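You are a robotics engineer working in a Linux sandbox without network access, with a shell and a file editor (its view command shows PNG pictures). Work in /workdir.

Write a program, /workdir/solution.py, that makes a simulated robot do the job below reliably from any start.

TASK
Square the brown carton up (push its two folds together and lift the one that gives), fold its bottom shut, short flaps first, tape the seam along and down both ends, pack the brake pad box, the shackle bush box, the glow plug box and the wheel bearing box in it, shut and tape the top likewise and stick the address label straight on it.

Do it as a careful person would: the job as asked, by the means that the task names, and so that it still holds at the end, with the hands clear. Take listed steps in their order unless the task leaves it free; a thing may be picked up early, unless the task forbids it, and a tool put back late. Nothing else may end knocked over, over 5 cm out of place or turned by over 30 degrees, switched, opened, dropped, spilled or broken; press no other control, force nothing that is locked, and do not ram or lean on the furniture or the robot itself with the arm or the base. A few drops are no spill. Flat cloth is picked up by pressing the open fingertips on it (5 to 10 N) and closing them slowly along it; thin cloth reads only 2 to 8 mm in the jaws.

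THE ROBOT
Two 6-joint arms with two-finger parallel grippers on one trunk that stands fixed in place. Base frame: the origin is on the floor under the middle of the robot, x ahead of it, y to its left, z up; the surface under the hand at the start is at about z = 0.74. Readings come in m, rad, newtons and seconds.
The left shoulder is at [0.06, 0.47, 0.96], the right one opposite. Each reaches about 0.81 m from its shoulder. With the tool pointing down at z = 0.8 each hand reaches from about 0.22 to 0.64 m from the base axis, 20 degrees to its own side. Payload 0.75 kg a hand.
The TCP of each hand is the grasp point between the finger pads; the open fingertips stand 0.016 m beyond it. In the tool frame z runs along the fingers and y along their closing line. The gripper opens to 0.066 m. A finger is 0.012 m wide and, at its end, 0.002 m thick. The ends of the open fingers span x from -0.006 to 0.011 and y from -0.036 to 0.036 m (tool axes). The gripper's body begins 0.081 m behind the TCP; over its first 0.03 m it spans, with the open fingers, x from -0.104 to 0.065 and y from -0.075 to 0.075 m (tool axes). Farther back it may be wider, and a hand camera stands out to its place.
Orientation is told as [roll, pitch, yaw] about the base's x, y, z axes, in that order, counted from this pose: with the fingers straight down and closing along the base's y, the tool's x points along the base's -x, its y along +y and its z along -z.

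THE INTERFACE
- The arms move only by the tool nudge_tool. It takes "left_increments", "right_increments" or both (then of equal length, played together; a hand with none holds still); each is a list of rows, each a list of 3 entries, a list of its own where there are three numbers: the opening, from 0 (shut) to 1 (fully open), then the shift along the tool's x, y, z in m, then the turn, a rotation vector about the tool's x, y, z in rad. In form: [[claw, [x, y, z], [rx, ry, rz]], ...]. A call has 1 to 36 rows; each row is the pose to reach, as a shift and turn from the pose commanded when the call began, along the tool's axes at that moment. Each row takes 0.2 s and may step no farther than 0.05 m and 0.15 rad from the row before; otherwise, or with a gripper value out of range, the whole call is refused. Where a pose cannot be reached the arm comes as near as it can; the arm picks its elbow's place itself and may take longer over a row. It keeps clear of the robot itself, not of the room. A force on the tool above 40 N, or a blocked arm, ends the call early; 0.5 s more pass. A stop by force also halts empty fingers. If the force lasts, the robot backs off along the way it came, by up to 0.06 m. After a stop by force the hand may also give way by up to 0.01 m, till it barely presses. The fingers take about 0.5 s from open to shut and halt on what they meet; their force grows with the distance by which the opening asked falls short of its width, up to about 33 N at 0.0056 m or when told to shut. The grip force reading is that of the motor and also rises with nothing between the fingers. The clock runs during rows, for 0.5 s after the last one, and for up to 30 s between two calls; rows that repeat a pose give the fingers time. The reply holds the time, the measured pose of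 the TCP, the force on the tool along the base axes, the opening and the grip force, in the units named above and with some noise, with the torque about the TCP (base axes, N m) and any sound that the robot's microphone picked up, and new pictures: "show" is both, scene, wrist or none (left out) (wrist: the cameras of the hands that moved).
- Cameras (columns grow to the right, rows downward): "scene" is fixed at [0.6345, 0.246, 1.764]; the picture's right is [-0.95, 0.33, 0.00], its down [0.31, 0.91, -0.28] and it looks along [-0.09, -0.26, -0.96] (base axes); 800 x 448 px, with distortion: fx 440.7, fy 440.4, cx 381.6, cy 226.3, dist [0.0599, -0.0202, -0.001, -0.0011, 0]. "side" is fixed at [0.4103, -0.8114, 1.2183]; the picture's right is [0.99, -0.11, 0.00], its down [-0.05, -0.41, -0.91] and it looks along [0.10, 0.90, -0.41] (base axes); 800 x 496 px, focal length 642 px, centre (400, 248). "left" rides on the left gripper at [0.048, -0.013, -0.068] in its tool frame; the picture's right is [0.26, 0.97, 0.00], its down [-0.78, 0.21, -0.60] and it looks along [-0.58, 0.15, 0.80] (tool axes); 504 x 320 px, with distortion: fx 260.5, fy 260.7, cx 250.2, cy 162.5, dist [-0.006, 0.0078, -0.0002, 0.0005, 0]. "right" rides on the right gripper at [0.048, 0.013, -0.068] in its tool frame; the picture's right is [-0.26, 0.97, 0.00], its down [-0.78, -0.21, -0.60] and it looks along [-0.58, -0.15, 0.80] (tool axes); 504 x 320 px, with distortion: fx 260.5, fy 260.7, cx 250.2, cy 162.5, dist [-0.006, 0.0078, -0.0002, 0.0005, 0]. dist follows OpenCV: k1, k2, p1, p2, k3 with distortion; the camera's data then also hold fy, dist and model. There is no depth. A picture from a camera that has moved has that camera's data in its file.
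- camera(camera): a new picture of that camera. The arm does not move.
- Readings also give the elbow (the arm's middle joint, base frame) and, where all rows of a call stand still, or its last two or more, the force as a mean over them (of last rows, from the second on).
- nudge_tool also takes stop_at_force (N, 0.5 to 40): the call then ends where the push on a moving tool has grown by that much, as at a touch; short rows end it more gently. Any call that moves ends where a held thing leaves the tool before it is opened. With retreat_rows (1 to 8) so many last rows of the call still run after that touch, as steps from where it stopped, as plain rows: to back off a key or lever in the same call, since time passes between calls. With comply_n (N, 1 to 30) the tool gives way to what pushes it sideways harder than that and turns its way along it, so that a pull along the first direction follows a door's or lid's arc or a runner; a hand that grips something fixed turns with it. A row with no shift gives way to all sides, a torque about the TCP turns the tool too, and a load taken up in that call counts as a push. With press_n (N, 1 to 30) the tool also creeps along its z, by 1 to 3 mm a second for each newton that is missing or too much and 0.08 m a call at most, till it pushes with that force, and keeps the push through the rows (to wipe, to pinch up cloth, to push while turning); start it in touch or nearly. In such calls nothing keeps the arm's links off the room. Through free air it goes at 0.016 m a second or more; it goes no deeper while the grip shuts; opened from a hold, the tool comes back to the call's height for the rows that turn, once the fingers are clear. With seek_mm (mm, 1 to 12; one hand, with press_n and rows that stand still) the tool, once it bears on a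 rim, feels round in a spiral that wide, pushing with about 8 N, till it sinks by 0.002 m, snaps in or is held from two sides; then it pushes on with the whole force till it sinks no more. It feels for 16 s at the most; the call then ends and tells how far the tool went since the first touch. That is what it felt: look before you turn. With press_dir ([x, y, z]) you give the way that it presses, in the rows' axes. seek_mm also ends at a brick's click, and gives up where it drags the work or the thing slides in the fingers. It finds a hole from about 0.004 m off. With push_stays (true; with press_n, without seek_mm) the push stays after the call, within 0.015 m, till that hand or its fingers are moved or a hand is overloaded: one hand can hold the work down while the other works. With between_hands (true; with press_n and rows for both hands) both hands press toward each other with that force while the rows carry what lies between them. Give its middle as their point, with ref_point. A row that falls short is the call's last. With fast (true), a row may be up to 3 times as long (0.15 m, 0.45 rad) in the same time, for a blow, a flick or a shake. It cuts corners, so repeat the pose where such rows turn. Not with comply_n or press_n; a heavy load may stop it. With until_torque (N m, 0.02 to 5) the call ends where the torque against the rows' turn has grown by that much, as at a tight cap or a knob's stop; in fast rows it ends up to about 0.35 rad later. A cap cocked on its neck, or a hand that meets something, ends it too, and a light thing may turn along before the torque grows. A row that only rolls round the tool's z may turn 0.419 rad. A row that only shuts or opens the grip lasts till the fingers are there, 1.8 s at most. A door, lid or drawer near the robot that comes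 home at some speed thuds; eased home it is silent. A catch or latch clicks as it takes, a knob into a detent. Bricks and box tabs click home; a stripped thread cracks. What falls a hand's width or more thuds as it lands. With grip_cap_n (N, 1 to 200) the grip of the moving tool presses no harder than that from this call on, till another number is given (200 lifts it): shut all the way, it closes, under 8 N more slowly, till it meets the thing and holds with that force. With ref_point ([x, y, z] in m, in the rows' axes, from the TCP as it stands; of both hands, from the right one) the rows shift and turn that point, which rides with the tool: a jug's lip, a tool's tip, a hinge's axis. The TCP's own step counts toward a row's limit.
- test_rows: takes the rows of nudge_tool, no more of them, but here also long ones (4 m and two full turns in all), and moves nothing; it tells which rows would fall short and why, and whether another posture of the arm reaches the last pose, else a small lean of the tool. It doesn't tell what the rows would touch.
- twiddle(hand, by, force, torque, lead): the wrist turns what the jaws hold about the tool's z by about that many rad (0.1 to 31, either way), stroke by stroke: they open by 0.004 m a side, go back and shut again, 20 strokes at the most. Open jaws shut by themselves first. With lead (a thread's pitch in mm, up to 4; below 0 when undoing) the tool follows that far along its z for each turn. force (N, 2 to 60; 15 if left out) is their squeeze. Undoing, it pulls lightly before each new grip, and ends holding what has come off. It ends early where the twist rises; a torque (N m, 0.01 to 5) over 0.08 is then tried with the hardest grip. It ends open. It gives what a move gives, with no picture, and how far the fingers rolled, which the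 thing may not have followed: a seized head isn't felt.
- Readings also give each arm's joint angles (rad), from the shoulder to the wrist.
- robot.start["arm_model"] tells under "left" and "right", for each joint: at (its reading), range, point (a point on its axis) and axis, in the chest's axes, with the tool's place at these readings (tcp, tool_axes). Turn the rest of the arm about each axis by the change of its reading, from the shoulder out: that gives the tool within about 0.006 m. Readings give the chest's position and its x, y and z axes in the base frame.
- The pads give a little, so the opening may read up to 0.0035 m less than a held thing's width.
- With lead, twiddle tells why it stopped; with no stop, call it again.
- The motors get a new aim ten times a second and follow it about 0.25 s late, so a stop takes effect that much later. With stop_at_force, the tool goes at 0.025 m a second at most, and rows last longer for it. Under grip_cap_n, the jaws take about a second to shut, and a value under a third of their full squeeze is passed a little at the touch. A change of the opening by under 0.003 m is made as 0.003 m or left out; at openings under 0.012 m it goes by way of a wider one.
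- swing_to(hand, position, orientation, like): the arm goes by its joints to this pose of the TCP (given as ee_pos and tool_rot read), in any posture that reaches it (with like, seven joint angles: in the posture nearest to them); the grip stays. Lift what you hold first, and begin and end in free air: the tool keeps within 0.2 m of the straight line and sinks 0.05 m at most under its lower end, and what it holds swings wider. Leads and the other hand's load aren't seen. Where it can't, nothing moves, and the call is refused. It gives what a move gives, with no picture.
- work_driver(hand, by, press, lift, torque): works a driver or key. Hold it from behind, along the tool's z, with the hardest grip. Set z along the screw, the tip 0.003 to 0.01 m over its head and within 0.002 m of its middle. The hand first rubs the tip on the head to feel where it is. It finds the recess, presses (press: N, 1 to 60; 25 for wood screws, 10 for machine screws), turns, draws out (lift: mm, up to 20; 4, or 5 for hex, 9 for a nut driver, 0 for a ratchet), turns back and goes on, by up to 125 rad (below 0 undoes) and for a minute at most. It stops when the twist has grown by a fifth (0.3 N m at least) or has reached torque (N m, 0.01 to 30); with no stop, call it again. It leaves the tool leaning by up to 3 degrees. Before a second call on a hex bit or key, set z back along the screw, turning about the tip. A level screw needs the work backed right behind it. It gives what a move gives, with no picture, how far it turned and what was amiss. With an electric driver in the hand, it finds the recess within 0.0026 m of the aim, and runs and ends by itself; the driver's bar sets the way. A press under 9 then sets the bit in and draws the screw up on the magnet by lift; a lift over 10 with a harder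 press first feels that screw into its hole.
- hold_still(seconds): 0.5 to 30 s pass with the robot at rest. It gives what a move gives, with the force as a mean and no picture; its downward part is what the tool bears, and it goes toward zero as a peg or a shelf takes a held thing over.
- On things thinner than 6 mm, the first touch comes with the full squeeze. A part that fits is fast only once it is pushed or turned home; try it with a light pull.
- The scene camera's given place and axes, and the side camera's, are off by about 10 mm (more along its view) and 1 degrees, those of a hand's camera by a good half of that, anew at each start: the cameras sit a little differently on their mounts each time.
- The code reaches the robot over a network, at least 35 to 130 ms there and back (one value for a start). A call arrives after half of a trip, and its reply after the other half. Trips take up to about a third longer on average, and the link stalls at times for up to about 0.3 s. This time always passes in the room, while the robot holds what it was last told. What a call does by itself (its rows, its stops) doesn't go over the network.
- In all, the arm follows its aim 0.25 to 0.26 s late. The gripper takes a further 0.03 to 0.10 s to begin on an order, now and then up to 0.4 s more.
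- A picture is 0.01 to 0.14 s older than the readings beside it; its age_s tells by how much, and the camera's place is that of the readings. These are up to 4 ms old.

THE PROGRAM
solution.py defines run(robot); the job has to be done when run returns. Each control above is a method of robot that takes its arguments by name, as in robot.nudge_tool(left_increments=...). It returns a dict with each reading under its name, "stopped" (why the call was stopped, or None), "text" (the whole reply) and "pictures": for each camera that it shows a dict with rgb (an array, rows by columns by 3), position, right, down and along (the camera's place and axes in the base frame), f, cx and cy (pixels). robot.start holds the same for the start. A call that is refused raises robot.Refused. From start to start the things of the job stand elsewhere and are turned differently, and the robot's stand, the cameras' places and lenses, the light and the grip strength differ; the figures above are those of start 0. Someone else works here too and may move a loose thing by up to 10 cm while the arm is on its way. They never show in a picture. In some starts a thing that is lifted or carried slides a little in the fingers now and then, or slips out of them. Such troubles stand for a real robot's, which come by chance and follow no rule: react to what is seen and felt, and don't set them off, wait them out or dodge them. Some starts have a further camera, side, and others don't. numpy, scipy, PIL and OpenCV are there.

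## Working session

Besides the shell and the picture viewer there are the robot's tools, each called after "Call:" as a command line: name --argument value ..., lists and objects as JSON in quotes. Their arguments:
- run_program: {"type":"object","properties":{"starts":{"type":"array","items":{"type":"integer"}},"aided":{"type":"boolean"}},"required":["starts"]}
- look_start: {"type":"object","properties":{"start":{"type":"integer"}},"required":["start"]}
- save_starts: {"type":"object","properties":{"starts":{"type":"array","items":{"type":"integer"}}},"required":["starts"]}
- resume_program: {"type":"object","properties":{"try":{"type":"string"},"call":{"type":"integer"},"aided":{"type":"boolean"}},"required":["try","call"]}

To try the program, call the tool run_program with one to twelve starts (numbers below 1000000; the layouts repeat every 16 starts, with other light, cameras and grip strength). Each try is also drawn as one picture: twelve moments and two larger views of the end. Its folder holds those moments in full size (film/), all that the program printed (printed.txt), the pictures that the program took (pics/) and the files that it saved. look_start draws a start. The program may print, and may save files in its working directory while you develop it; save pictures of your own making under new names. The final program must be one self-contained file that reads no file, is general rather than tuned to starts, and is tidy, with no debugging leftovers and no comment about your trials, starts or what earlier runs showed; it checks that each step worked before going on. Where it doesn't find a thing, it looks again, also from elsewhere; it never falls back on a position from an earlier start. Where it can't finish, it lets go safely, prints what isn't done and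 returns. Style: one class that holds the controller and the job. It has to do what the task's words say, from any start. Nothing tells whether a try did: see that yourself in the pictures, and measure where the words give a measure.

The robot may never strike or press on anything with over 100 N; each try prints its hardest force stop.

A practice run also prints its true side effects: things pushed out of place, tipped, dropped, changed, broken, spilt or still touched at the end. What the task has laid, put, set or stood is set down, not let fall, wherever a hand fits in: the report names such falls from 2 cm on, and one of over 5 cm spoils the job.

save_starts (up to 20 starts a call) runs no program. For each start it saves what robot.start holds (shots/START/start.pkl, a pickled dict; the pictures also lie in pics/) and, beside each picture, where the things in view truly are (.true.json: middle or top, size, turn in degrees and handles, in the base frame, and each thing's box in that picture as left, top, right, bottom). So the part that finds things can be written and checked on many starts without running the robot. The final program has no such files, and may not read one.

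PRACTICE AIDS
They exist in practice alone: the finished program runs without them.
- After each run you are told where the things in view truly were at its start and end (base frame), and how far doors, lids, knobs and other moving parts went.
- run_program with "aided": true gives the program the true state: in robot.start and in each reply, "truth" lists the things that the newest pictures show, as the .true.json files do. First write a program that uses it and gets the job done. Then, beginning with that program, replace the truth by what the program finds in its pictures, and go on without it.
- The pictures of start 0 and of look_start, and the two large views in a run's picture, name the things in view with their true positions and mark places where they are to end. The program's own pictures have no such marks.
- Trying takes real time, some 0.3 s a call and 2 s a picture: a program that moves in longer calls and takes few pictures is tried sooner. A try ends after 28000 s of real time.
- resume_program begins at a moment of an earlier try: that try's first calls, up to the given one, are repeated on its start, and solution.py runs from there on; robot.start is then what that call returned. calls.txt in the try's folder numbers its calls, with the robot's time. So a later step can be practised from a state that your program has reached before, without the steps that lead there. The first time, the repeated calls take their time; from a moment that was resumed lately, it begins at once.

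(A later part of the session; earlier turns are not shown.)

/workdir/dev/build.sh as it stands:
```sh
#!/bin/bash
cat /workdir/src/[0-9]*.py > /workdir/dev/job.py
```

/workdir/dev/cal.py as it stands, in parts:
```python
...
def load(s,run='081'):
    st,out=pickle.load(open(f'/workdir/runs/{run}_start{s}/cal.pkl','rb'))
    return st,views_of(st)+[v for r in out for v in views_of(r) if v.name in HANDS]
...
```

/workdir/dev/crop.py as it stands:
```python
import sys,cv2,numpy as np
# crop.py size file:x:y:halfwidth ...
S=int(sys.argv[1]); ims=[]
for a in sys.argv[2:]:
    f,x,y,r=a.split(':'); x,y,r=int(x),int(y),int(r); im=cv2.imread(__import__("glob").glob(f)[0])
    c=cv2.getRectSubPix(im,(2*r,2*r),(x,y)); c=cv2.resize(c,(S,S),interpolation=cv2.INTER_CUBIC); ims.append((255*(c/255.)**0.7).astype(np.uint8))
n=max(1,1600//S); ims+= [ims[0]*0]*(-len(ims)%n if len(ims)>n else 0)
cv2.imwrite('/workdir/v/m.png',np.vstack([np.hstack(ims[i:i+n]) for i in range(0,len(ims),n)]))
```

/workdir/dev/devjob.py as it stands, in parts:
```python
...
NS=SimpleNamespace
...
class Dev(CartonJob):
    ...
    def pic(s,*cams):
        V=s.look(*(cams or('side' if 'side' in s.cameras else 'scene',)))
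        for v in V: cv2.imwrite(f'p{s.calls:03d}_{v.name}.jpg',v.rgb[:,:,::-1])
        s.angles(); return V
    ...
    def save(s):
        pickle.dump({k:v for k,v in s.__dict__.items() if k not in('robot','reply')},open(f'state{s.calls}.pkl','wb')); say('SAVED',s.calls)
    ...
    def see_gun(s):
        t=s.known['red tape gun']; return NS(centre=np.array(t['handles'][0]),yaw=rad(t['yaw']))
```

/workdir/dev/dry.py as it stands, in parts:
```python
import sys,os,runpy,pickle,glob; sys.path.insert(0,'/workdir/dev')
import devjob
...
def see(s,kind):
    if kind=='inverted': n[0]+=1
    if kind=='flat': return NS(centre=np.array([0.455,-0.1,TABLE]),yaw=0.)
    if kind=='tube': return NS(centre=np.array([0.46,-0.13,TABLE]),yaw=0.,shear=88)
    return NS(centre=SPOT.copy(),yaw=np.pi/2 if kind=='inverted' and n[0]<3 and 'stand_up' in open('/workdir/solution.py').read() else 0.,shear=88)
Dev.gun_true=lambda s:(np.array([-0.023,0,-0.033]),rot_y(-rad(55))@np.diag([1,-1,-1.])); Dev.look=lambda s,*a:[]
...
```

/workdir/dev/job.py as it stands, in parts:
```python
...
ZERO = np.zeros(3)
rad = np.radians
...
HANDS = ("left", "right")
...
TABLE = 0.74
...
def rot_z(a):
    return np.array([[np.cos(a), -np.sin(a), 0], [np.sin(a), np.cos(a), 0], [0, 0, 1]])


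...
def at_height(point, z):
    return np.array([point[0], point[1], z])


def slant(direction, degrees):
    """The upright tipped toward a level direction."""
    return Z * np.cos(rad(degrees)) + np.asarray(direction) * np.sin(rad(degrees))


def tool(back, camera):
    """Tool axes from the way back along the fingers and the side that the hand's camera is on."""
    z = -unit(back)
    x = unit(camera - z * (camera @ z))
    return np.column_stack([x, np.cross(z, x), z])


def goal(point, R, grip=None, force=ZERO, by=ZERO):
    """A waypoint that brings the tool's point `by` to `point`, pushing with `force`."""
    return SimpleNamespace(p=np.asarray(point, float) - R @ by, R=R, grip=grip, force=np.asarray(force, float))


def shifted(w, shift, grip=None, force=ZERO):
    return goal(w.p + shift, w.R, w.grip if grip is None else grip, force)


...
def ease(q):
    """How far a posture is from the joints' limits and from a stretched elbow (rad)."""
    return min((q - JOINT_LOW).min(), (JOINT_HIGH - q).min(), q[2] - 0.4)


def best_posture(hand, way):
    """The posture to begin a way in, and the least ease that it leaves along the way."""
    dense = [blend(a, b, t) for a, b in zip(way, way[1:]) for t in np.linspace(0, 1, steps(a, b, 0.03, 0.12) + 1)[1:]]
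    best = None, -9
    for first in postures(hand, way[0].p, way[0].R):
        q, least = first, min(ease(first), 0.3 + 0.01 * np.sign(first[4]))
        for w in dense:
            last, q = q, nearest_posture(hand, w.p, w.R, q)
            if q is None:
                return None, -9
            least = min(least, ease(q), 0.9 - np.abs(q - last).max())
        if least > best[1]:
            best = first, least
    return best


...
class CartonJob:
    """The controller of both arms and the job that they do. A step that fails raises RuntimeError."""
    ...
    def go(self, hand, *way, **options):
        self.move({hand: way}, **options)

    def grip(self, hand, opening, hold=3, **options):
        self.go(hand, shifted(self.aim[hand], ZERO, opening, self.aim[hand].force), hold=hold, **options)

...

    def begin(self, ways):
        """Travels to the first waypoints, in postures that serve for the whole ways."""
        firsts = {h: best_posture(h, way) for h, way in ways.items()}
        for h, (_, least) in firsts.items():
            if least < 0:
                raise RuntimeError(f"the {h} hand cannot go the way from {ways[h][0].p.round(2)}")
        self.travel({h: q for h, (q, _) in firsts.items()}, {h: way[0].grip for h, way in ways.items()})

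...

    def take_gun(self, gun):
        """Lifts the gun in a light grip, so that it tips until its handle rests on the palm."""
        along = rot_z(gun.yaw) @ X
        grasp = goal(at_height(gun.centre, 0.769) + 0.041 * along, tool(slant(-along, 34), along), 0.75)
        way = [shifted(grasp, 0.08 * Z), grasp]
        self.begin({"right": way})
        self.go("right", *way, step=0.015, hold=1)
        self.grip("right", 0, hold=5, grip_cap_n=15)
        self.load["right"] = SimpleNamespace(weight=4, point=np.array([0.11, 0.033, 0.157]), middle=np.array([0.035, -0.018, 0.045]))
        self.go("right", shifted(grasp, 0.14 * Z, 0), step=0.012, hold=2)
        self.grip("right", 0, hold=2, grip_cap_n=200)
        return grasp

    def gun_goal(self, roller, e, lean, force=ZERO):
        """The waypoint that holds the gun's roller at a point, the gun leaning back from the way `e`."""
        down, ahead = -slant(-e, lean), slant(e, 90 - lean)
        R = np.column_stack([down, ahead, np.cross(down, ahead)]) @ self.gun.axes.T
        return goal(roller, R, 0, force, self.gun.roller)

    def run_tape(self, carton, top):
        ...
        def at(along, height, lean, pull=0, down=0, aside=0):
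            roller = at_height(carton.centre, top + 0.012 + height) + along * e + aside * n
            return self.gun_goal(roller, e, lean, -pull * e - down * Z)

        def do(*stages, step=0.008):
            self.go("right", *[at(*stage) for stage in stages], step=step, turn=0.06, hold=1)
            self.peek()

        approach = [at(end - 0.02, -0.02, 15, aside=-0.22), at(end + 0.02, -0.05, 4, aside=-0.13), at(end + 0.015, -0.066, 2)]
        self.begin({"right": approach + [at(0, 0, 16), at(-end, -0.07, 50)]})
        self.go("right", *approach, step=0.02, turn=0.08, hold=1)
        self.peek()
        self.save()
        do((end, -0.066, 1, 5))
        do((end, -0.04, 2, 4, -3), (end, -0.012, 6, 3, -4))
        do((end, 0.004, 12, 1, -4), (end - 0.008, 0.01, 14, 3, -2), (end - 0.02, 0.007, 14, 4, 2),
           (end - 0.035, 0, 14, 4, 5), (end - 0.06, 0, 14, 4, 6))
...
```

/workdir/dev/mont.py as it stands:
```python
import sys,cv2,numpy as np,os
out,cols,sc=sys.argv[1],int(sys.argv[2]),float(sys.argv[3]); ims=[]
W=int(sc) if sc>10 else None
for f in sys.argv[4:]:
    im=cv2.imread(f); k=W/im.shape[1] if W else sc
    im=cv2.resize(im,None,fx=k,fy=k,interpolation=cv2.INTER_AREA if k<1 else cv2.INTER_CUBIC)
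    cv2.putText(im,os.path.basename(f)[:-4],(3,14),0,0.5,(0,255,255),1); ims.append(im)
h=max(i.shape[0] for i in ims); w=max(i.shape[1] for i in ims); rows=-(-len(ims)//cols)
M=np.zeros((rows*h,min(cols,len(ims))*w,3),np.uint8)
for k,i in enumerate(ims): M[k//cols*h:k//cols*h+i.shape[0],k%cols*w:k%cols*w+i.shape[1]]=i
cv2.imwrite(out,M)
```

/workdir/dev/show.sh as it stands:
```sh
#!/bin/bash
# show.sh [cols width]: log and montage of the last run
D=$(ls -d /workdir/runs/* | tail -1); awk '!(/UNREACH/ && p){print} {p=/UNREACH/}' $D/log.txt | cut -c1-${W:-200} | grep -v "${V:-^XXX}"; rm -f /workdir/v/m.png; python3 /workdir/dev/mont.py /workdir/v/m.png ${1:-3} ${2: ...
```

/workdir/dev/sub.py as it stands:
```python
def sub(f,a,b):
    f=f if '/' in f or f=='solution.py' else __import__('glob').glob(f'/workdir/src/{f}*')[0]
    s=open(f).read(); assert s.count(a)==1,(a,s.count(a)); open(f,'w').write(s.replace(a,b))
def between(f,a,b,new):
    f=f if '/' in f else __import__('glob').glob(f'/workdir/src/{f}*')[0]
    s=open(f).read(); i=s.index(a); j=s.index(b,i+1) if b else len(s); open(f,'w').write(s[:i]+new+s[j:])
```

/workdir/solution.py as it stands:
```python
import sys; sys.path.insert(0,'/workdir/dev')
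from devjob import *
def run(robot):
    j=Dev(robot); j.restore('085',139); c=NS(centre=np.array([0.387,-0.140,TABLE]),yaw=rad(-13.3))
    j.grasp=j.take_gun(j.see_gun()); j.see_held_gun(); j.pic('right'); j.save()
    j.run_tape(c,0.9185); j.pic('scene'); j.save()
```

```bash
cd /workdir; python3 - <<'E'
import sys; sys.path.insert(0,'/workdir/dev')
from sub import *
between('64','    def take_gun','    def gun_goal','''    def gun_arc(self, gun):
        """From the grasp of the lying gun to where it hangs clear, its nose staying on the table meanwhile."""
        along = rot_z(gun.yaw) @ X
        nose = at_height(gun.centre, TABLE) + 0.248 * along
        arc = [goal(nose + 0.209 * slant(-along, angle), tool(Z, along), 0) for angle in np.linspace(82, 27, 7)]
        return arc + [shifted(arc[-1], 0.035 * Z)]

    def take_gun(self, gun):
        """Lifts the gun in a light grip, so that it tips until its handle rests on the palm."""
        arc = self.gun_arc(gun)
        way = [shifted(arc[0], 0.08 * Z, 0.75), shifted(arc[0], ZERO, 0.75)]
        self.begin({"right": way + arc})
        self.go("right", *way, step=0.015, hold=1)
        self.grip("right", 0, hold=5, grip_cap_n=13)
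        self.load["right"] = SimpleNamespace(weight=3, point=ZERO, middle=ZERO)
        self.go("right", *arc[1:], step=0.018, hold=1)
        self.grip("right", 0, hold=2, grip_cap_n=200)

    def put_gun_back(self, gun):
        arc = self.gun_arc(gun)[::-1]
        self.begin({"right": arc})
        self.go("right", arc[1], step=0.012, grip_cap_n=13)
        self.load["right"] = None
        self.go("right", *arc[2:], step=0.015, hold=1)
        self.grip("right", 0.75, grip_cap_n=200)
        self.go("right", shifted(self.aim["right"], 0.12 * Z))

''')
sub('solution.py',"j.grasp=j.take_gun(j.see_gun());","j.lying=j.see_gun(); j.take_gun(j.lying); j.pic('side');")
sub('solution.py',"j.pic('scene'); j.save()","j.pic('scene'); j.save()\n    j.put_gun_back(j.lying); j.pic('side')")
E
bash dev/build.sh; python3 dev/dry.py;  TR=r python3 dev/dry.py | awk 'NR%5==0' | sed -n '1,9p;38,70p'
```

```text
  LIMIT/JUMP row right [ 0.421 -0.398  0.798] [ 0.22  0.36  2.05 -0.06  0.71 -3.02]
  LIMIT/JUMP row right [ 0.425 -0.399  0.815] [ 0.22  0.32  2.02 -0.06  0.76 -3.03]
  LIMIT/JUMP row right [ 0.431 -0.4    0.831] [ 0.21  0.3   1.99 -0.06  0.82 -3.03]
  LIMIT/JUMP row right [ 0.437 -0.401  0.847] [ 0.21  0.28  1.95 -0.06  0.88 -3.03]
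  LIMIT/JUMP row right [ 0.445 -0.401  0.863] [ 0.2   0.27  1.9  -0.06  0.93 -3.03]
  LIMIT/JUMP row right [ 0.453 -0.401  0.878] [ 0.2   0.27  1.85 -0.06  0.99 -3.04]
  LIMIT/JUMP row right [ 0.462 -0.401  0.882] [ 0.2   0.29  1.79 -0.06  1.05 -3.04]
  LIMIT/JUMP row right [ 0.472 -0.401  0.896] [ 0.19  0.3   1.73 -0.06  1.1  -3.05]
  LIMIT/JUMP row right [ 0.485 -0.401  0.907] [ 0.19  0.32  1.65 -0.06  1.15 -3.05]
  LIMIT/JUMP row right [ 0.497 -0.4    0.918] [ 0.18  0.35  1.58 -0.06  1.2  -3.05]
  LIMIT/JUMP row right [ 0.511 -0.4    0.927] [ 0.18  0.38  1.49 -0.06  1.26 -3.06]
  LIMIT/JUMP row right [ 0.525 -0.4    0.937] [ 0.18  0.42  1.4  -0.06  1.31 -3.06]
  LIMIT/JUMP row right [ 0.524 -0.4    0.966] [ 0.18  0.38  1.37 -0.06  1.36 -3.06]
  LIMIT/JUMP row right [ 0.523 -0.4    0.984] [ 0.18  0.36  1.33 -0.06  1.41 -3.06]
  LIMIT/JUMP row right [ 0.523 -0.4    0.984] [ 0.18  0.36  1.33 -0.06  1.41 -3.06]
  LIMIT/JUMP row right [ 0.523 -0.4    0.984] [ 0.18  0.36  1.33 -0.06  1.41 -3.06]
  LIMIT/JUMP row right [ 0.523 -0.4    0.984] [ 0.18  0.36  1.33 -0.06  1.41 -3.06]
  LIMIT/JUMP row right [ 0.523 -0.4    0.984] [ 0.18  0.36  1.33 -0.06  1.41 -3.06]
  LIMIT/JUMP row right [ 0.524 -0.398  0.974] [ 0.18  0.39  1.33 -0.05  1.41 -3.06]
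  LIMIT/JUMP row right [ 0.521 -0.399  0.956] [ 0.18  0.39  1.37 -0.05  1.37 -3.06]
  LIMIT/JUMP row right [ 0.521 -0.398  0.944] [ 0.18  0.4   1.4  -0.05  1.33 -3.06]
  LIMIT/JUMP row right [ 0.521 -0.398  0.933] [ 0.18  0.41  1.42 -0.05  1.3  -3.06]
  LIMIT/JUMP row right [ 0.51  -0.397  0.933] [ 0.18  0.37  1.49 -0.06  1.27 -3.05]
  LIMIT/JUMP row right [ 0.501 -0.396  0.926] [ 0.19  0.35  1.54 -0.06  1.23 -3.04]
  LIMIT/JUMP row right [ 0.491 -0.396  0.92 ] [ 0.19  0.33  1.6  -0.06  1.2  -3.04]
  LIMIT/JUMP row right [ 0.483 -0.396  0.912] [ 0.2   0.31  1.65 -0.06  1.16 -3.04]
  LIMIT/JUMP row right [ 0.475 -0.397  0.904] [ 0.2   0.3   1.7  -0.06  1.13 -3.03]
  LIMIT/JUMP row right [ 0.467 -0.397  0.897] [ 0.2   0.29  1.75 -0.06  1.09 -3.03]
  LIMIT/JUMP row right [ 0.46  -0.397  0.888] [ 0.2   0.28  1.79 -0.06  1.06 -3.03]
  LIMIT/JUMP row right [ 0.453 -0.398  0.879] [ 0.21  0.28  1.83 -0.06  1.02 -3.03]
  LIMIT/JUMP row right [ 0.445 -0.398  0.87 ] [ 0.21  0.27  1.88 -0.06  0.98 -3.02]
dry ok 78
row [ 0.398 -0.432  1.004] [ 0.15 -0.04  1.81 -0.06  1.38 -2.03] [ 0.435 -0.551  0.854]
row [ 0.412 -0.416  0.925] [ 0.19  0.09  1.92 -0.06  1.14 -2.53] [ 0.5   -0.498  0.773]
row [ 0.407 -0.401  0.849] [ 0.22  0.22  2.04 -0.06  0.89 -3.02] [ 0.521 -0.426  0.693]
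row [ 0.406 -0.4    0.795] [ 0.22  0.35  2.08 -0.06  0.73 -3.02] [ 0.519 -0.422  0.639]
row [ 0.406 -0.399  0.768] [ 0.22  0.42  2.09 -0.06  0.65 -3.02] [ 0.519 -0.421  0.612]
  LIMIT/JUMP row right [ 0.421 -0.398  0.798] [ 0.22  0.36  2.05 -0.06  0.71 -3.02]
row [ 0.431 -0.4    0.831] [ 0.21  0.3   1.99 -0.06  0.82 -3.03] [ 0.551 -0.424  0.679]
  LIMIT/JUMP row right [ 0.453 -0.401  0.878] [ 0.2   0.27  1.85 -0.06  0.99 -3.04]
row [ 0.472 -0.401  0.896] [ 0.19  0.3   1.73 -0.06  1.1  -3.05] [ 0.589 -0.428  0.742]
row [ 0.174 -0.082  1.05 ] [ 1.66 -0.13  2.07 -1.11  0.99  0.56] [ 0.293 -0.104  0.898]
row [ 0.2   -0.09   1.062] [ 1.52 -0.2   2.04 -0.92  0.87  0.37] [ 0.299 -0.108  0.896]
row [ 0.226 -0.098  1.07 ] [ 1.37 -0.24  2.   -0.66  0.79  0.11] [ 0.303 -0.113  0.892]
row [ 0.219 -0.097  1.074] [ 1.35 -0.25  1.98 -0.54  0.79  0.06] [ 0.282 -0.107  0.89 ]
row [ 0.189 -0.088  1.093] [ 1.44 -0.26  1.93 -0.55  0.87  0.12] [ 0.248 -0.093  0.907]
row [ 0.188 -0.09   1.13 ] [ 1.45 -0.27  1.81 -0.51  0.99  0.06] [ 0.247 -0.096  0.945]
row [ 0.186 -0.089  1.162] [ 1.46 -0.25  1.68 -0.49  1.1   0.01] [ 0.245 -0.098  0.977]
row [ 0.247 -0.1    1.139] [ 1.29 -0.16  1.64 -0.43  1.14 -0.39] [ 0.327 -0.146  0.968]
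row [ 0.318 -0.127  1.11 ] [ 1.08 -0.06  1.58 -0.36  1.19 -0.89] [ 0.417 -0.205  0.962]
row [ 0.383 -0.169  1.08 ] [ 0.87  0.04  1.52 -0.29  1.24 -1.38] [ 0.496 -0.26   0.951]
row [ 0.44  -0.224  1.05 ] [ 0.67  0.14  1.46 -0.22  1.29 -1.87] [ 0.562 -0.313  0.927]
row [ 0.485 -0.291  1.018] [ 0.46  0.24  1.41 -0.15  1.34 -2.37] [ 0.61  -0.363  0.888]
row [ 0.516 -0.366  0.986] [ 0.26  0.35  1.35 -0.08  1.39 -2.86] [ 0.637 -0.41   0.841]
row [ 0.521 -0.399  0.956] [ 0.18  0.39  1.37 -0.05  1.37 -3.06] [ 0.636 -0.428  0.802]
  LIMIT/JUMP row right [ 0.51  -0.397  0.933] [ 0.18  0.37  1.49 -0.06  1.27 -3.05]
row [ 0.491 -0.396  0.92 ] [ 0.19  0.33  1.6  -0.06  1.2  -3.04] [ 0.608 -0.424  0.767]
  LIMIT/JUMP row right [ 0.467 -0.397  0.897] [ 0.2   0.29  1.75 -0.06  1.09 -3.03]
row [ 0.453 -0.398  0.879] [ 0.21  0.28  1.83 -0.06  1.02 -3.03] [ 0.569 -0.424  0.725]
row [ 0.426 -0.399  0.833] [ 0.22  0.31  1.98 -0.06  0.87 -3.02] [ 0.539 -0.424  0.676]
row [ 0.408 -0.398  0.779] [ 0.22  0.4   2.07 -0.06  0.69 -3.01] [ 0.521 -0.422  0.623]
row [ 0.405 -0.398  0.768] [ 0.22  0.42  2.09 -0.06  0.65 -3.01] [ 0.518 -0.421  0.611]
row [ 0.413 -0.399  0.901] [ 0.22  0.12  1.97 -0.06  1.03 -3.01] [ 0.531 -0.425  0.749]
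```

```bash
cd /workdir; python3 - <<'E'
import sys; sys.path.insert(0,'/workdir/dev')
from sub import *
sub('10','def best_posture(hand, way):','def best_posture(hand, way, offsets):')
sub('10','min(ease(first), 0.3','min(ease(first - offsets), 0.3')
sub('10','least = min(least, ease(q), 0.9','least = min(least, ease(q - offsets), 0.9')
sub('40','''        firsts = {h: best_posture(h, way) for h, way in ways.items()}''','''        firsts = {h: self.plan(h, way) for h, way in ways.items()}''')
sub('40','''    def begin(self, ways):''','''    def plan(self, hand, way):
        return best_posture(hand, way, self.errors[hand][:6])

    def begin(self, ways):''')
between('64','    def gun_arc','    def gun_goal','''    def gun_arc(self, gun):
        """From the grasp of the lying gun to where it hangs clear, its nose staying on the table meanwhile."""
        for turn in rad([0, 2, -2, 4, -4, 6, -6, 8, -8, 10, -10]):  # the last joint cannot point the camera outward
            nose = at_height(gun.centre, TABLE) + rot_z(gun.yaw) @ (0.041 * X + 0.207 * rot_z(turn) @ X)
            ways = [(rot_z(gun.yaw + turn * (1 + share)) @ X, 82 - 55 * share) for share in np.linspace(0, 1, 7)]
            arc = [goal(nose + 0.209 * slant(-along, angle), tool(Z, along), 0) for along, angle in ways]
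            arc += [shifted(arc[-1], 0.04 * Z), shifted(arc[-1], 0.17 * Z - 0.1 * ways[-1][0])]
            q, least = self.plan("right", arc)
            if least > 0.05 and q[4] > 0:
                return arc
        raise RuntimeError("the tape gun lies out of reach")

    def take_gun(self, gun):
        """Lifts the gun in a light grip, so that it tips until its handle rests on the palm."""
        arc = self.gun_arc(gun)
        way = [shifted(arc[0], 0.08 * Z, 0.75), shifted(arc[0], ZERO, 0.75)]
        self.begin({"right": way + arc})
        self.go("right", *way, step=0.015, hold=1)
        self.grip("right", 0, hold=5, grip_cap_n=13)
        self.load["right"] = SimpleNamespace(weight=3, point=ZERO, middle=ZERO)
        self.go("right", *arc[1:-1], step=0.018, hold=1)
        self.grip("right", 0, hold=2, grip_cap_n=200)
        self.go("right", arc[-1])

    def put_gun_back(self, gun):
        arc = self.gun_arc(gun)[::-1]
        self.begin({"right": arc})
        self.go("right", arc[1])
        self.go("right", arc[2], step=0.012, grip_cap_n=13)
        self.load["right"] = None
        self.go("right", *arc[3:], step=0.015, hold=1)
        self.grip("right", 0.75, grip_cap_n=200)
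        self.go("right", shifted(self.aim["right"], 0.12 * Z))

''')
sub('64',"at(end - 0.02, -0.02, 15, aside=-0.22)","at(end - 0.04, 0.0, 15, aside=-0.24)")
E
bash dev/build.sh; python3 dev/dry.py; python3 - <<'E'
import sys,pickle,json,glob; sys.path.insert(0,'/workdir/dev')
from devjob import *
j=CartonJob.__new__(CartonJob); j.errors={h:np.zeros(12) for h in HANDS}
for n in range(16):
    T={}
    for f in glob.glob(f'/workdir/shots/{n}/pics/*.true.json'):
        t=json.load(open(f)); T.update({x['name']:x for x in (t if isinstance(t,list) else t.get('things',t))})
    g=T.get('red tape gun')
    if not g: print(n,'none'); continue
    gun=NS(centre=np.array(g['handles'][0]),yaw=rad(g['yaw'])); a=j.gun_arc(gun); q,l=j.plan('right',a)
    print(n,gun.centre,g['yaw'],'turn %.0f'%(np.degrees(np.arctan2(a[0].R[1,0],a[0].R[0,0]))-g['yaw']),q.round(2),round(l,2))
E
```

```text
dry ok 81
0 none
1 none
2 none
3 none
4 none
5 none
6 none
7 none
8 none
9 none
10 none
11 none
12 none
13 none
14 none
15 none
```

```bash
cd /workdir; grep -l "tape gun" shots/*/pics/*.json | head -40 | tr '\n' ' '; grep -h -o '"name": "[^"]*gun[^"]*"' shots/*/pics/*.true.json | sort | uniq -c; cat dev/lay.py | head -30
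```

```text
import json,glob,numpy as np
def truth(s):
    T={}
    for f in glob.glob(f'/workdir/shots/{s}/pics/*.true.json'):
        d=json.load(open(f))
        for t in (d if isinstance(d,list) else d.get('things',d)): T[t['name']]=t
    return T
def flat(T):
    if 'brown carton' in T:
        t=T['brown carton']; a=np.radians(t['yaw']); u=-np.array([np.cos(a),np.sin(a),0]); return np.array(t['centre'])+0.11*u,u
    l=np.array(T['brown carton left wall']['centre']); r=np.array(T['brown carton back wall']['centre']); u=(l-r)*[1,1,0]; u/=np.linalg.norm(u); return l+0.075*u,u
if __name__=='__main__':
    import cv2
    ims=[]
    for s in range(16):
        T=truth(s); LF,u=flat(T); v=np.cross(u,[0,0,1]); im=np.full((240,400,3),255,np.uint8)
        px=lambda p:(int((0.5-p[1])*330),int((0.85-p[0])*330))
        def rect(c,a,b,col): cv2.polylines(im,[np.array([px(c+i*a+j*b) for i,j in((1,1),(1,-1),(-1,-1),(-1,1))])],1,col,1,16)
        for y in np.arange(-0.6,0.5,0.1): cv2.line(im,px([0,y]),px([1,y]),(200,200,200) if abs(y)>.01 else (120,120,120))
        for x in np.arange(0.2,0.9,0.1): cv2.line(im,px([x,-1]),px([x,1]),(200,200,200) if abs(x-0.4)>.01 else (120,120,120))
        rect(LF-0.185*u,0.185*u,0.125*v,(0,80,160))
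        for n,t in T.items():
            if 'size' in t and 'centre' in t and not n.startswith('brown'):
                a=np.radians(t['yaw']); e=np.array([np.cos(a),np.sin(a),0]); rect(np.array(t['centre']),e*t['size'][0]/2,np.cross(e,[0,0,1])*t['size'][1]/2,(0,0,255) if 'gun' in n else (0,140,0) if 'box' in n else (0,0,0))
        cv2.putText(im,str(s),(3,15),0,0.5,(0,0,0)); ims.append(im)
    cv2.imwrite('/workdir/v/m.png',np.vstack([np.hstack(ims[i*4:i*4+4]) for i in range(4)]))
```

Call:
resume_program --try "085_start12" --call 139 --aided true

```text
start 12: the program ran to its end; ended at 344 s after 52 calls; force stops 0; side effects: carton back bottom is still touched; picture: runs/087_start12/film.png
truly, at the start (base frame, m): brown carton middle [0.455, -0.025, 0.742], turned -90.0 degrees; brake pad box middle [0.33, 0.177, 0.759], turned -94.0 degrees; brown carton inside top [0.41, -0.025, 0.818], turned -90.0 degrees; shackle bush box middle [0.678, 0.224, 0.76], turned 68.0 degrees; glow plug box middle [0.415, 0.177, 0.752], turned -91.0 degrees; wheel bearing box middle [0.542, 0.268, 0.751], turned 94.0 degrees; address label middle [0.39, 0.317, 0.815], turned -90.0 degrees; brown carton front bottom flap middle [0.366, -0.025, 0.742], turned to 0.0 degrees (shut 90.0, open 0.0); brown carton left bottom flap middle [0.37, 0.01, 0.748], turned to 0.0 degrees (shut 90.0, open 0.0); brown carton back bottom flap middle [0.366, -0.175, 0.751], turned to 0.0 degrees (shut 90.0, open 0.0); brown carton left wall middle [0.455, 0.01, 0.748], turned to 2.0 degrees (shut 90.0, open 0.0); brown carton back wall middle [0.455, -0.175, 0.751], turned to 178.0 degrees (shut 90.0, open 0.0); brown carton right bottom flap middle [0.37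, -0.21, 0.744], turned to -0.0 degrees (shut 90.0, open 0.0); brown carton right wall middle [0.455, -0.21, 0.744], turned to 2.0 degrees (shut 90.0, open 0.0); brown carton left top flap middle [0.54, 0.01, 0.748], turned to 0.0 degrees (shut 90.0, open 0.0); brown carton front top flap middle [0.544, -0.025, 0.742], turned to 0.0 degrees (shut 90.0, open 0.0)
truly, at the end (base frame, m): brown carton middle [0.366, -0.214, 0.866], turned -13.0 degrees; brake pad box middle [0.33, 0.177, 0.759], turned -94.0 degrees; brown carton inside top [0.383, -0.139, 0.911], turned -13.0 degrees; shackle bush box middle [0.678, 0.224, 0.76], turned 68.0 degrees; glow plug box middle [0.415, 0.177, 0.752], turned -91.0 degrees; wheel bearing box middle [0.542, 0.268, 0.751], turned 94.0 degrees; address label middle [0.39, 0.317, 0.815], turned -90.0 degrees; brown carton back bottom flap middle [0.398, -0.103, 0.917], turned to 90.3 degrees (shut 90.0, open 0.0); brown carton back wall middle [0.407, -0.065, 0.866], turned to 92.5 degrees (shut 90.0, open 0.0); brown carton left bottom flap middle [0.314, -0.124, 0.913], turned to 90.0 degrees (shut 90.0, open 0.0); brown carton right bottom flap middle [0.458, -0.155, 0.913], turned to 90.0 degrees (shut 90.0, open 0.0); brown carton front bottom flap middle [0.374, -0.176, 0.917], turned to 90.1 degrees (shut 90.0, open 0.0); brown carton left wall middle [0.278, -0.114, 0.866], turned to 87.5 degrees (shut 90.0, open 0.0); brown carton right wall middle [0.495, -0.165, 0.866], turned to 87.5 degrees (shut 90.0, open 0.0); red tape gun middle [0.466, -0.381, 0.769], turned -1.0 degrees; brown carton back top flap middle [0.407, -0.066, 0.778], turned to 1.4 degrees (shut 90.0, open 0.0)
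truly, parts that move: brown carton front bottom flap turns from 90 (shut) to 0 (open) degrees: 0 at the start, 0 to 90.3 on the way, 90.1 at the end; brown carton left bottom flap turns from 90 (shut) to 0 (open) degrees: 0 at the start, 0 to 90.1 on the way, 90 at the end; brown carton back bottom flap turns from 90 (shut) to 0 (open) degrees: 0 at the start, 0 to 90.3 on the way, 90.3 at the end; brown carton left wall turns from 90 (shut) to 0 (open) degrees: 2 at the start, 2 to 87.5 on the way, 87.5 at the end; brown carton back wall turns from 90 (shut) to 0 (open) degrees: 178 at the start, 92.5 to 178 on the way, 92.5 at the end; brown carton right bottom flap turns from 90 (shut) to 0 (open) degrees: -0 at the start, -0 to 90.1 on the way, 90 at the end; brown carton right wall turns from 90 (shut) to 0 (open) degrees: 2 at the start, 2 to 87.5 on the way, 87.5 at the end; brown carton left top flap turns from 90 (shut) to 0 (open) degrees: 0 at the start, 0 to 0 on the way, 0 at the end
```

```bash
cd /workdir; V="carton" bash dev/show.sh 4 450
```

```text
140 t257 take_gun r:[0.409,-0.396,0.854] e[2,4,5] F[1,0,2] o0.050
141 t259 take_gun r:[0.41,-0.397,0.773] e[3,4,4] F[2,-1,2] o0.050
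142 t262 take_gun r:[0.408,-0.397,0.771] e[1,3,2] F[1,0,4] o0.022
143 t266 take_gun r:[0.52,-0.397,0.971] e[1,0,4] F[0,0,-8] o0.022
144 t267 take_gun r:[0.52,-0.397,0.972] e[1,1,5] F[4,1,-5] o0.022
145 t269 take_gun r:[0.421,-0.395,1.102] e[1,-1,5] F[1,0,-7] o0.022
     roller [ 0.544 -0.433  0.942] gz [ 0.8  -0.05  0.6 ] lean 37 in tool [0.123 0.034 0.161] d 53.4 gx.y -0.006 hp [-0.016  0.003 -0.028]
SAVED 149
150 t273 run_tape r:[0.396,-0.386,1.139] e[1,-1,5] F[6,0,0] o0.022
151 t277 run_tape r:[0.549,-0.173,1.076] e[0,1,8] F[-10,-4,-8] o0.022
     roller [ 0.522 -0.175  0.872] gz [-0.19 -0.98  0.  ] lean 2 in tool [0.13  0.036 0.156] d 52.5 gx.y 0.011 hp [-0.014 -0.    -0.03 ]
SAVED 152
153 t278 run_tape r:[0.537,-0.167,1.072] e[-1,5,4] F[15,3,-2] o0.022 heard: rip
     roller [ 0.507 -0.168  0.868] gz [-0.2  -0.98 -0.  ] lean 1 in tool [0.131 0.029 0.156] d 52.6 gx.y -0.023 hp [-0.014  0.002 -0.03 ]
155 t281 run_tape r:[0.511,-0.158,1.137] e[-10,10,14] F[10,4,0] o0.022
     roller [ 0.498 -0.158  0.932] gz [-0.24 -0.97 -0.02] lean 6 in tool [0.129 0.031 0.157] d 52.5 gx.y -0.011 hp [-0.014  0.001 -0.03 ]
157 t286 run_tape r:[0.424,-0.139,1.136] e[-10,8,1] F[7,3,3] o0.022
     roller [ 0.431 -0.148  0.93 ] gz [-0.22 -0.98 -0.  ] lean 12 in tool [0.129 0.033 0.157] d 52.8 gx.y -0.002 hp [-0.014  0.    -0.03 ]
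159 t287 run_tape r:[0.429,-0.144,1.135] e[-6,3,0] F[6,5,3] o0.022 heard: snap, rip
     roller [ 0.441 -0.158  0.93 ] gz [-0.22 -0.98  0.02] lean 14 in tool [0.13  0.033 0.157] d 52.6 gx.y -0.003 hp [-0.014  0.001 -0.03 ]
161 t288 hold_side l:[0.348,-0.12,0.965] e[2,-2,2] F[4,-13,0] o0.000
162 t289 hold_side l:[0.371,-0.032,0.965] e[4,-1,2] F[2,-8,-1] o0.000
164 t298 hold_side l:[0.41,-0.05,0.962] e[1,-3,2] F[-7,6,0] o0.000
165 t300 hold_side l:[0.405,-0.072,0.931] e[1,-4,3] F[2,-2,16] o0.000
SAVED 165
166 t304 run_tape r:[0.31,-0.114,1.133] e[-11,7,1] F[3,5,3] o0.022 heard: rip, rip
     roller [ 0.339 -0.128  0.93 ] gz [-0.22 -0.98 -0.  ] lean 18 in tool [0.129 0.032 0.156] d 53.0 gx.y -0.008 hp [-0.013  0.001 -0.031]
168 t309 run_tape r:[0.164,-0.086,1.096] e[-14,1,-7] F[2,-1,-3] o0.022 heard: rip, rip, rip
     roller [ 0.259 -0.119  0.918] gz [-0.25 -0.97  0.  ] lean 38 in tool [0.129 0.033 0.156] d 52.8 gx.y 0.005 hp [-0.014 -0.001 -0.031]
SAVED 169
170 t312 run_tape r:[0.124,-0.075,1.093] e[-10,1,2] F[3,-5,-6] o0.022
     roller [ 0.245 -0.11   0.931] gz [-0.23 -0.97 -0.02] lean 47 in tool [0.129 0.033 0.155] d 52.6 gx.y 0.005 hp [-0.014 -0.001 -0.031]
172 t314 run_tape r:[0.135,-0.077,1.058] e[-1,0,2] F[-6,1,0] o0.022 heard: rip
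     roller [ 0.258 -0.115  0.898] gz [-0.23 -0.97  0.  ] lean 48 in tool [0.127 0.041 0.155] d 52.9 gx.y 0.045 hp [-0.013 -0.002 -0.031]
174 t316 run_tape r:[0.138,-0.078,1.017] e[2,-1,1] F[-6,2,1] o0.022 heard: rip
     roller [ 0.259 -0.116  0.857] gz [-0.25 -0.97  0.  ] lean 48 in tool [0.128 0.042 0.154] d 52.6 gx.y 0.052 hp [-0.014 -0.003 -0.031]
SAVED 175
176 t318 run_tape r:[0.166,-0.084,1.037] e[1,0,0] F[-5,2,-8] o0.022 heard: snap
     roller [ 0.256 -0.117  0.856] gz [-0.24 -0.97  0.02] lean 37 in tool [0.127 0.047 0.153] d 52.4 gx.y 0.078 hp [-0.014 -0.004 -0.03 ]
178 t320 run_tape r:[0.192,-0.088,1.058] e[-3,3,5] F[-7,2,-2] o0.022
     roller [ 0.254 -0.115  0.864] gz [-0.25 -0.97  0.02] lean 28 in tool [0.131 0.046 0.151] d 51.1 gx.y 0.069 hp [-0.014 -0.003 -0.03 ]
180 t321 run_tape r:[0.217,-0.093,1.072] e[-6,4,12] F[-9,2,-2] o0.022
     roller [ 0.248 -0.112  0.871] gz [-0.22 -0.98  0.02] lean 19 in tool [0.131 0.049 0.149] d 50.8 gx.y 0.082 hp [-0.015 -0.003 -0.03 ]
SAVED 181
182 t326 run_tape r:[0.181,-0.089,1.156] e[-3,-1,6] F[0,-5,-8] o0.022
     roller [ 0.213 -0.104  0.955] gz [-0.23 -0.97  0.  ] lean 19 in tool [0.127 0.046 0.153] d 52.5 gx.y 0.073 hp [-0.014 -0.004 -0.031]
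SAVED 184
185 t333 put_gun_back r:[0.417,-0.393,1.102] e[-2,1,5] F[-5,-1,-8] o0.022
186 t334 put_gun_back r:[0.52,-0.396,0.975] e[1,1,9] F[-8,-1,-6] o0.022
187 t336 put_gun_back r:[0.522,-0.396,0.934] e[3,1,8] F[0,0,-2] o0.022
188 t340 put_gun_back r:[0.412,-0.397,0.774] e[5,4,5] F[1,0,1] o0.022
189 t342 put_gun_back r:[0.412,-0.397,0.773] e[5,4,4] F[2,0,1] o0.050
190 t343 put_gun_back r:[0.413,-0.395,0.894] e[6,6,5] F[0,0,-3] o0.050
```

View /workdir/v/m.png

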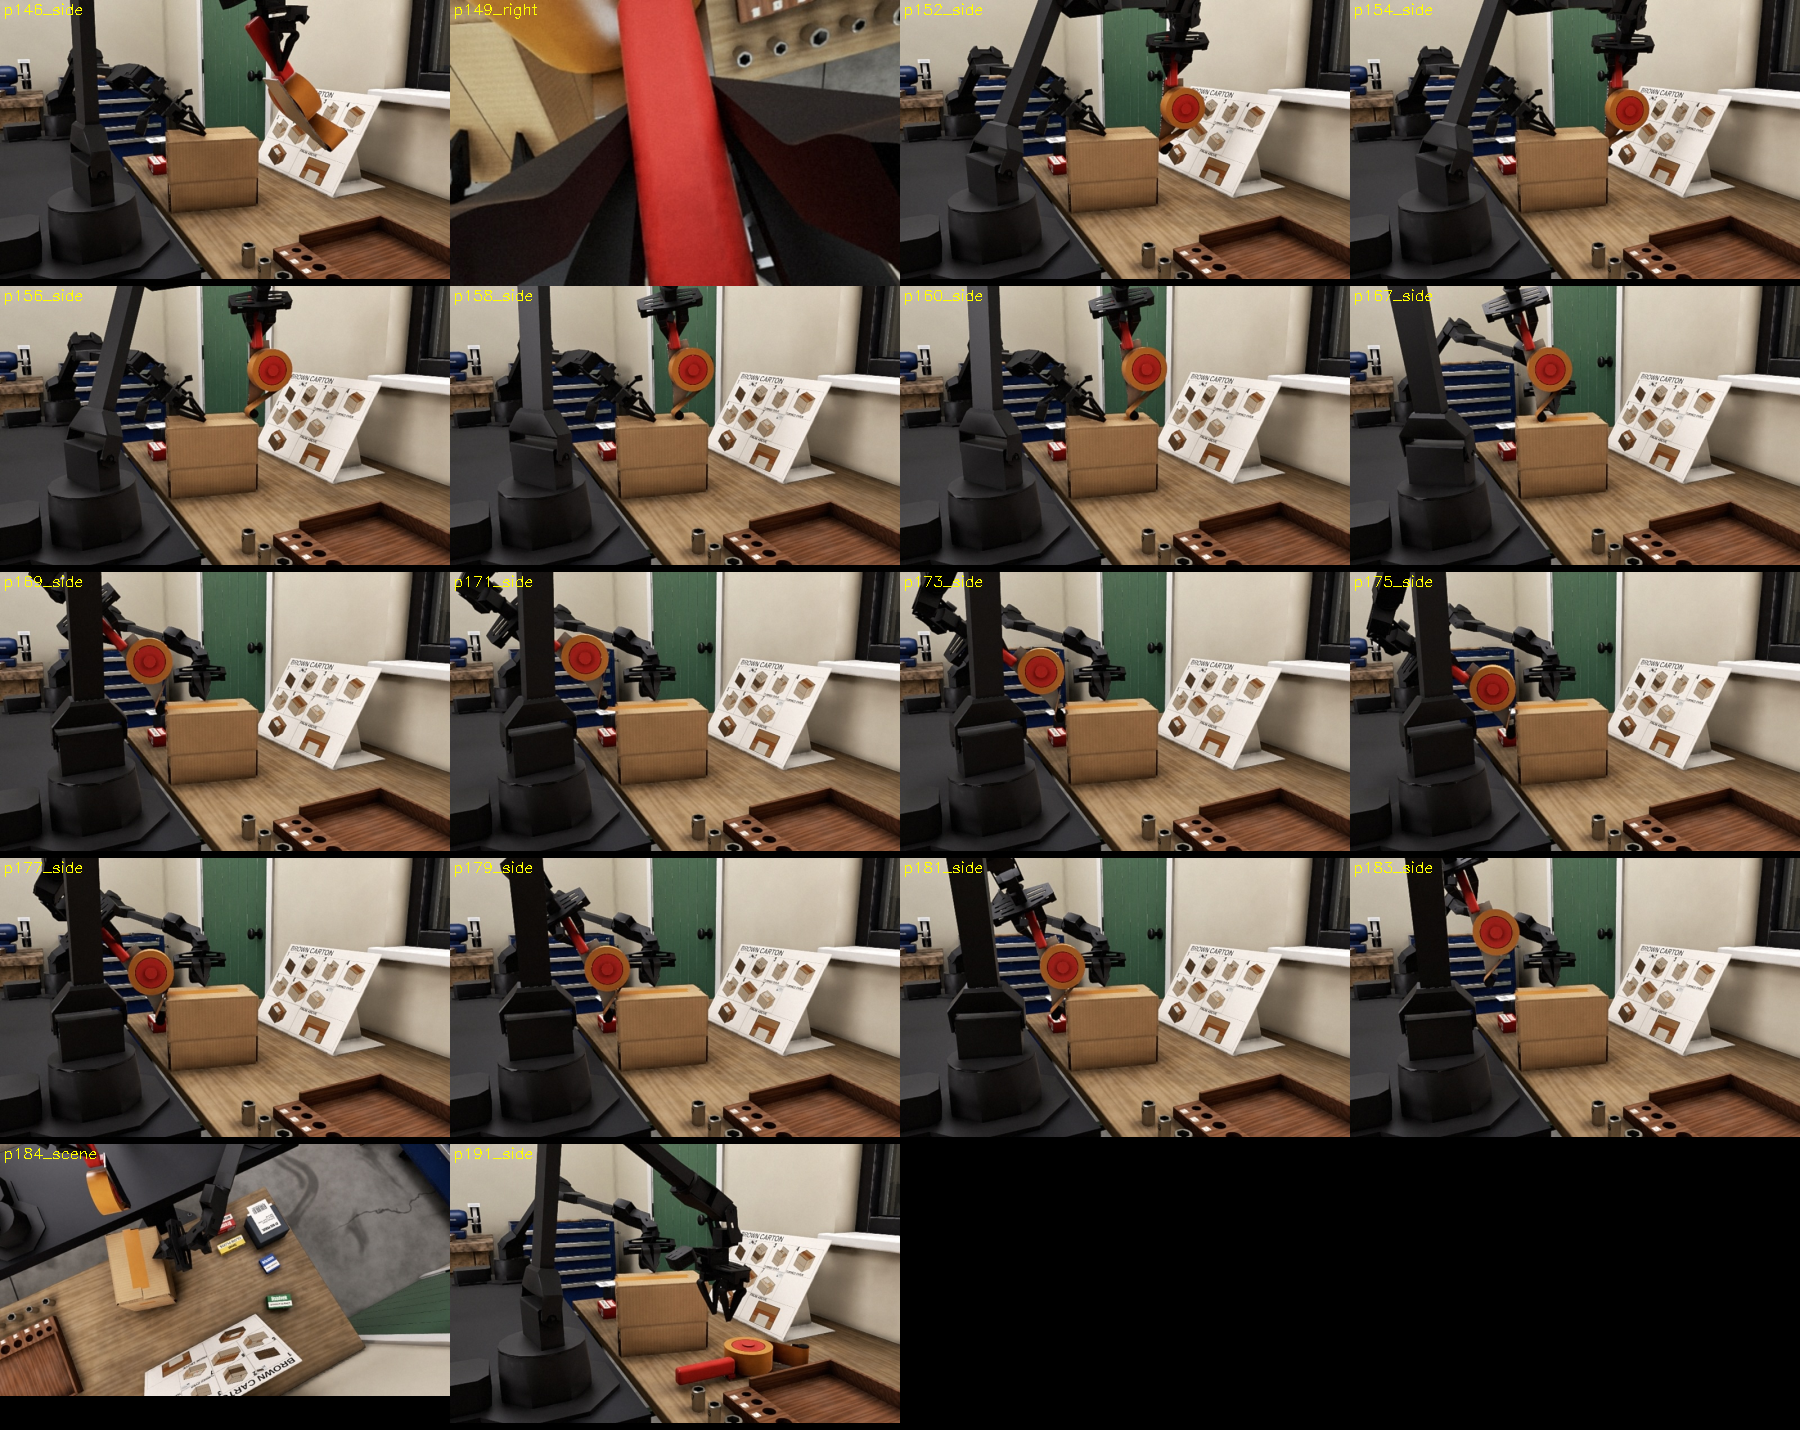

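```bash
cd /workdir; R=runs/087_start12; python3 dev/crop.py 400 $R/p152_side.jpg:475:250:50 $R/p154_side.jpg:470:250:50 $R/p156_side.jpg:455:220:50 $R/p158_side.jpg:425:220:50 $R/p160_side.jpg:425:220:50 $R/p167_side.jpg:400:230:70 $R/p184_scene.jpg:255:230:90 $R/p175_side.jpg:285:240:60
```

```text
(no output)
```

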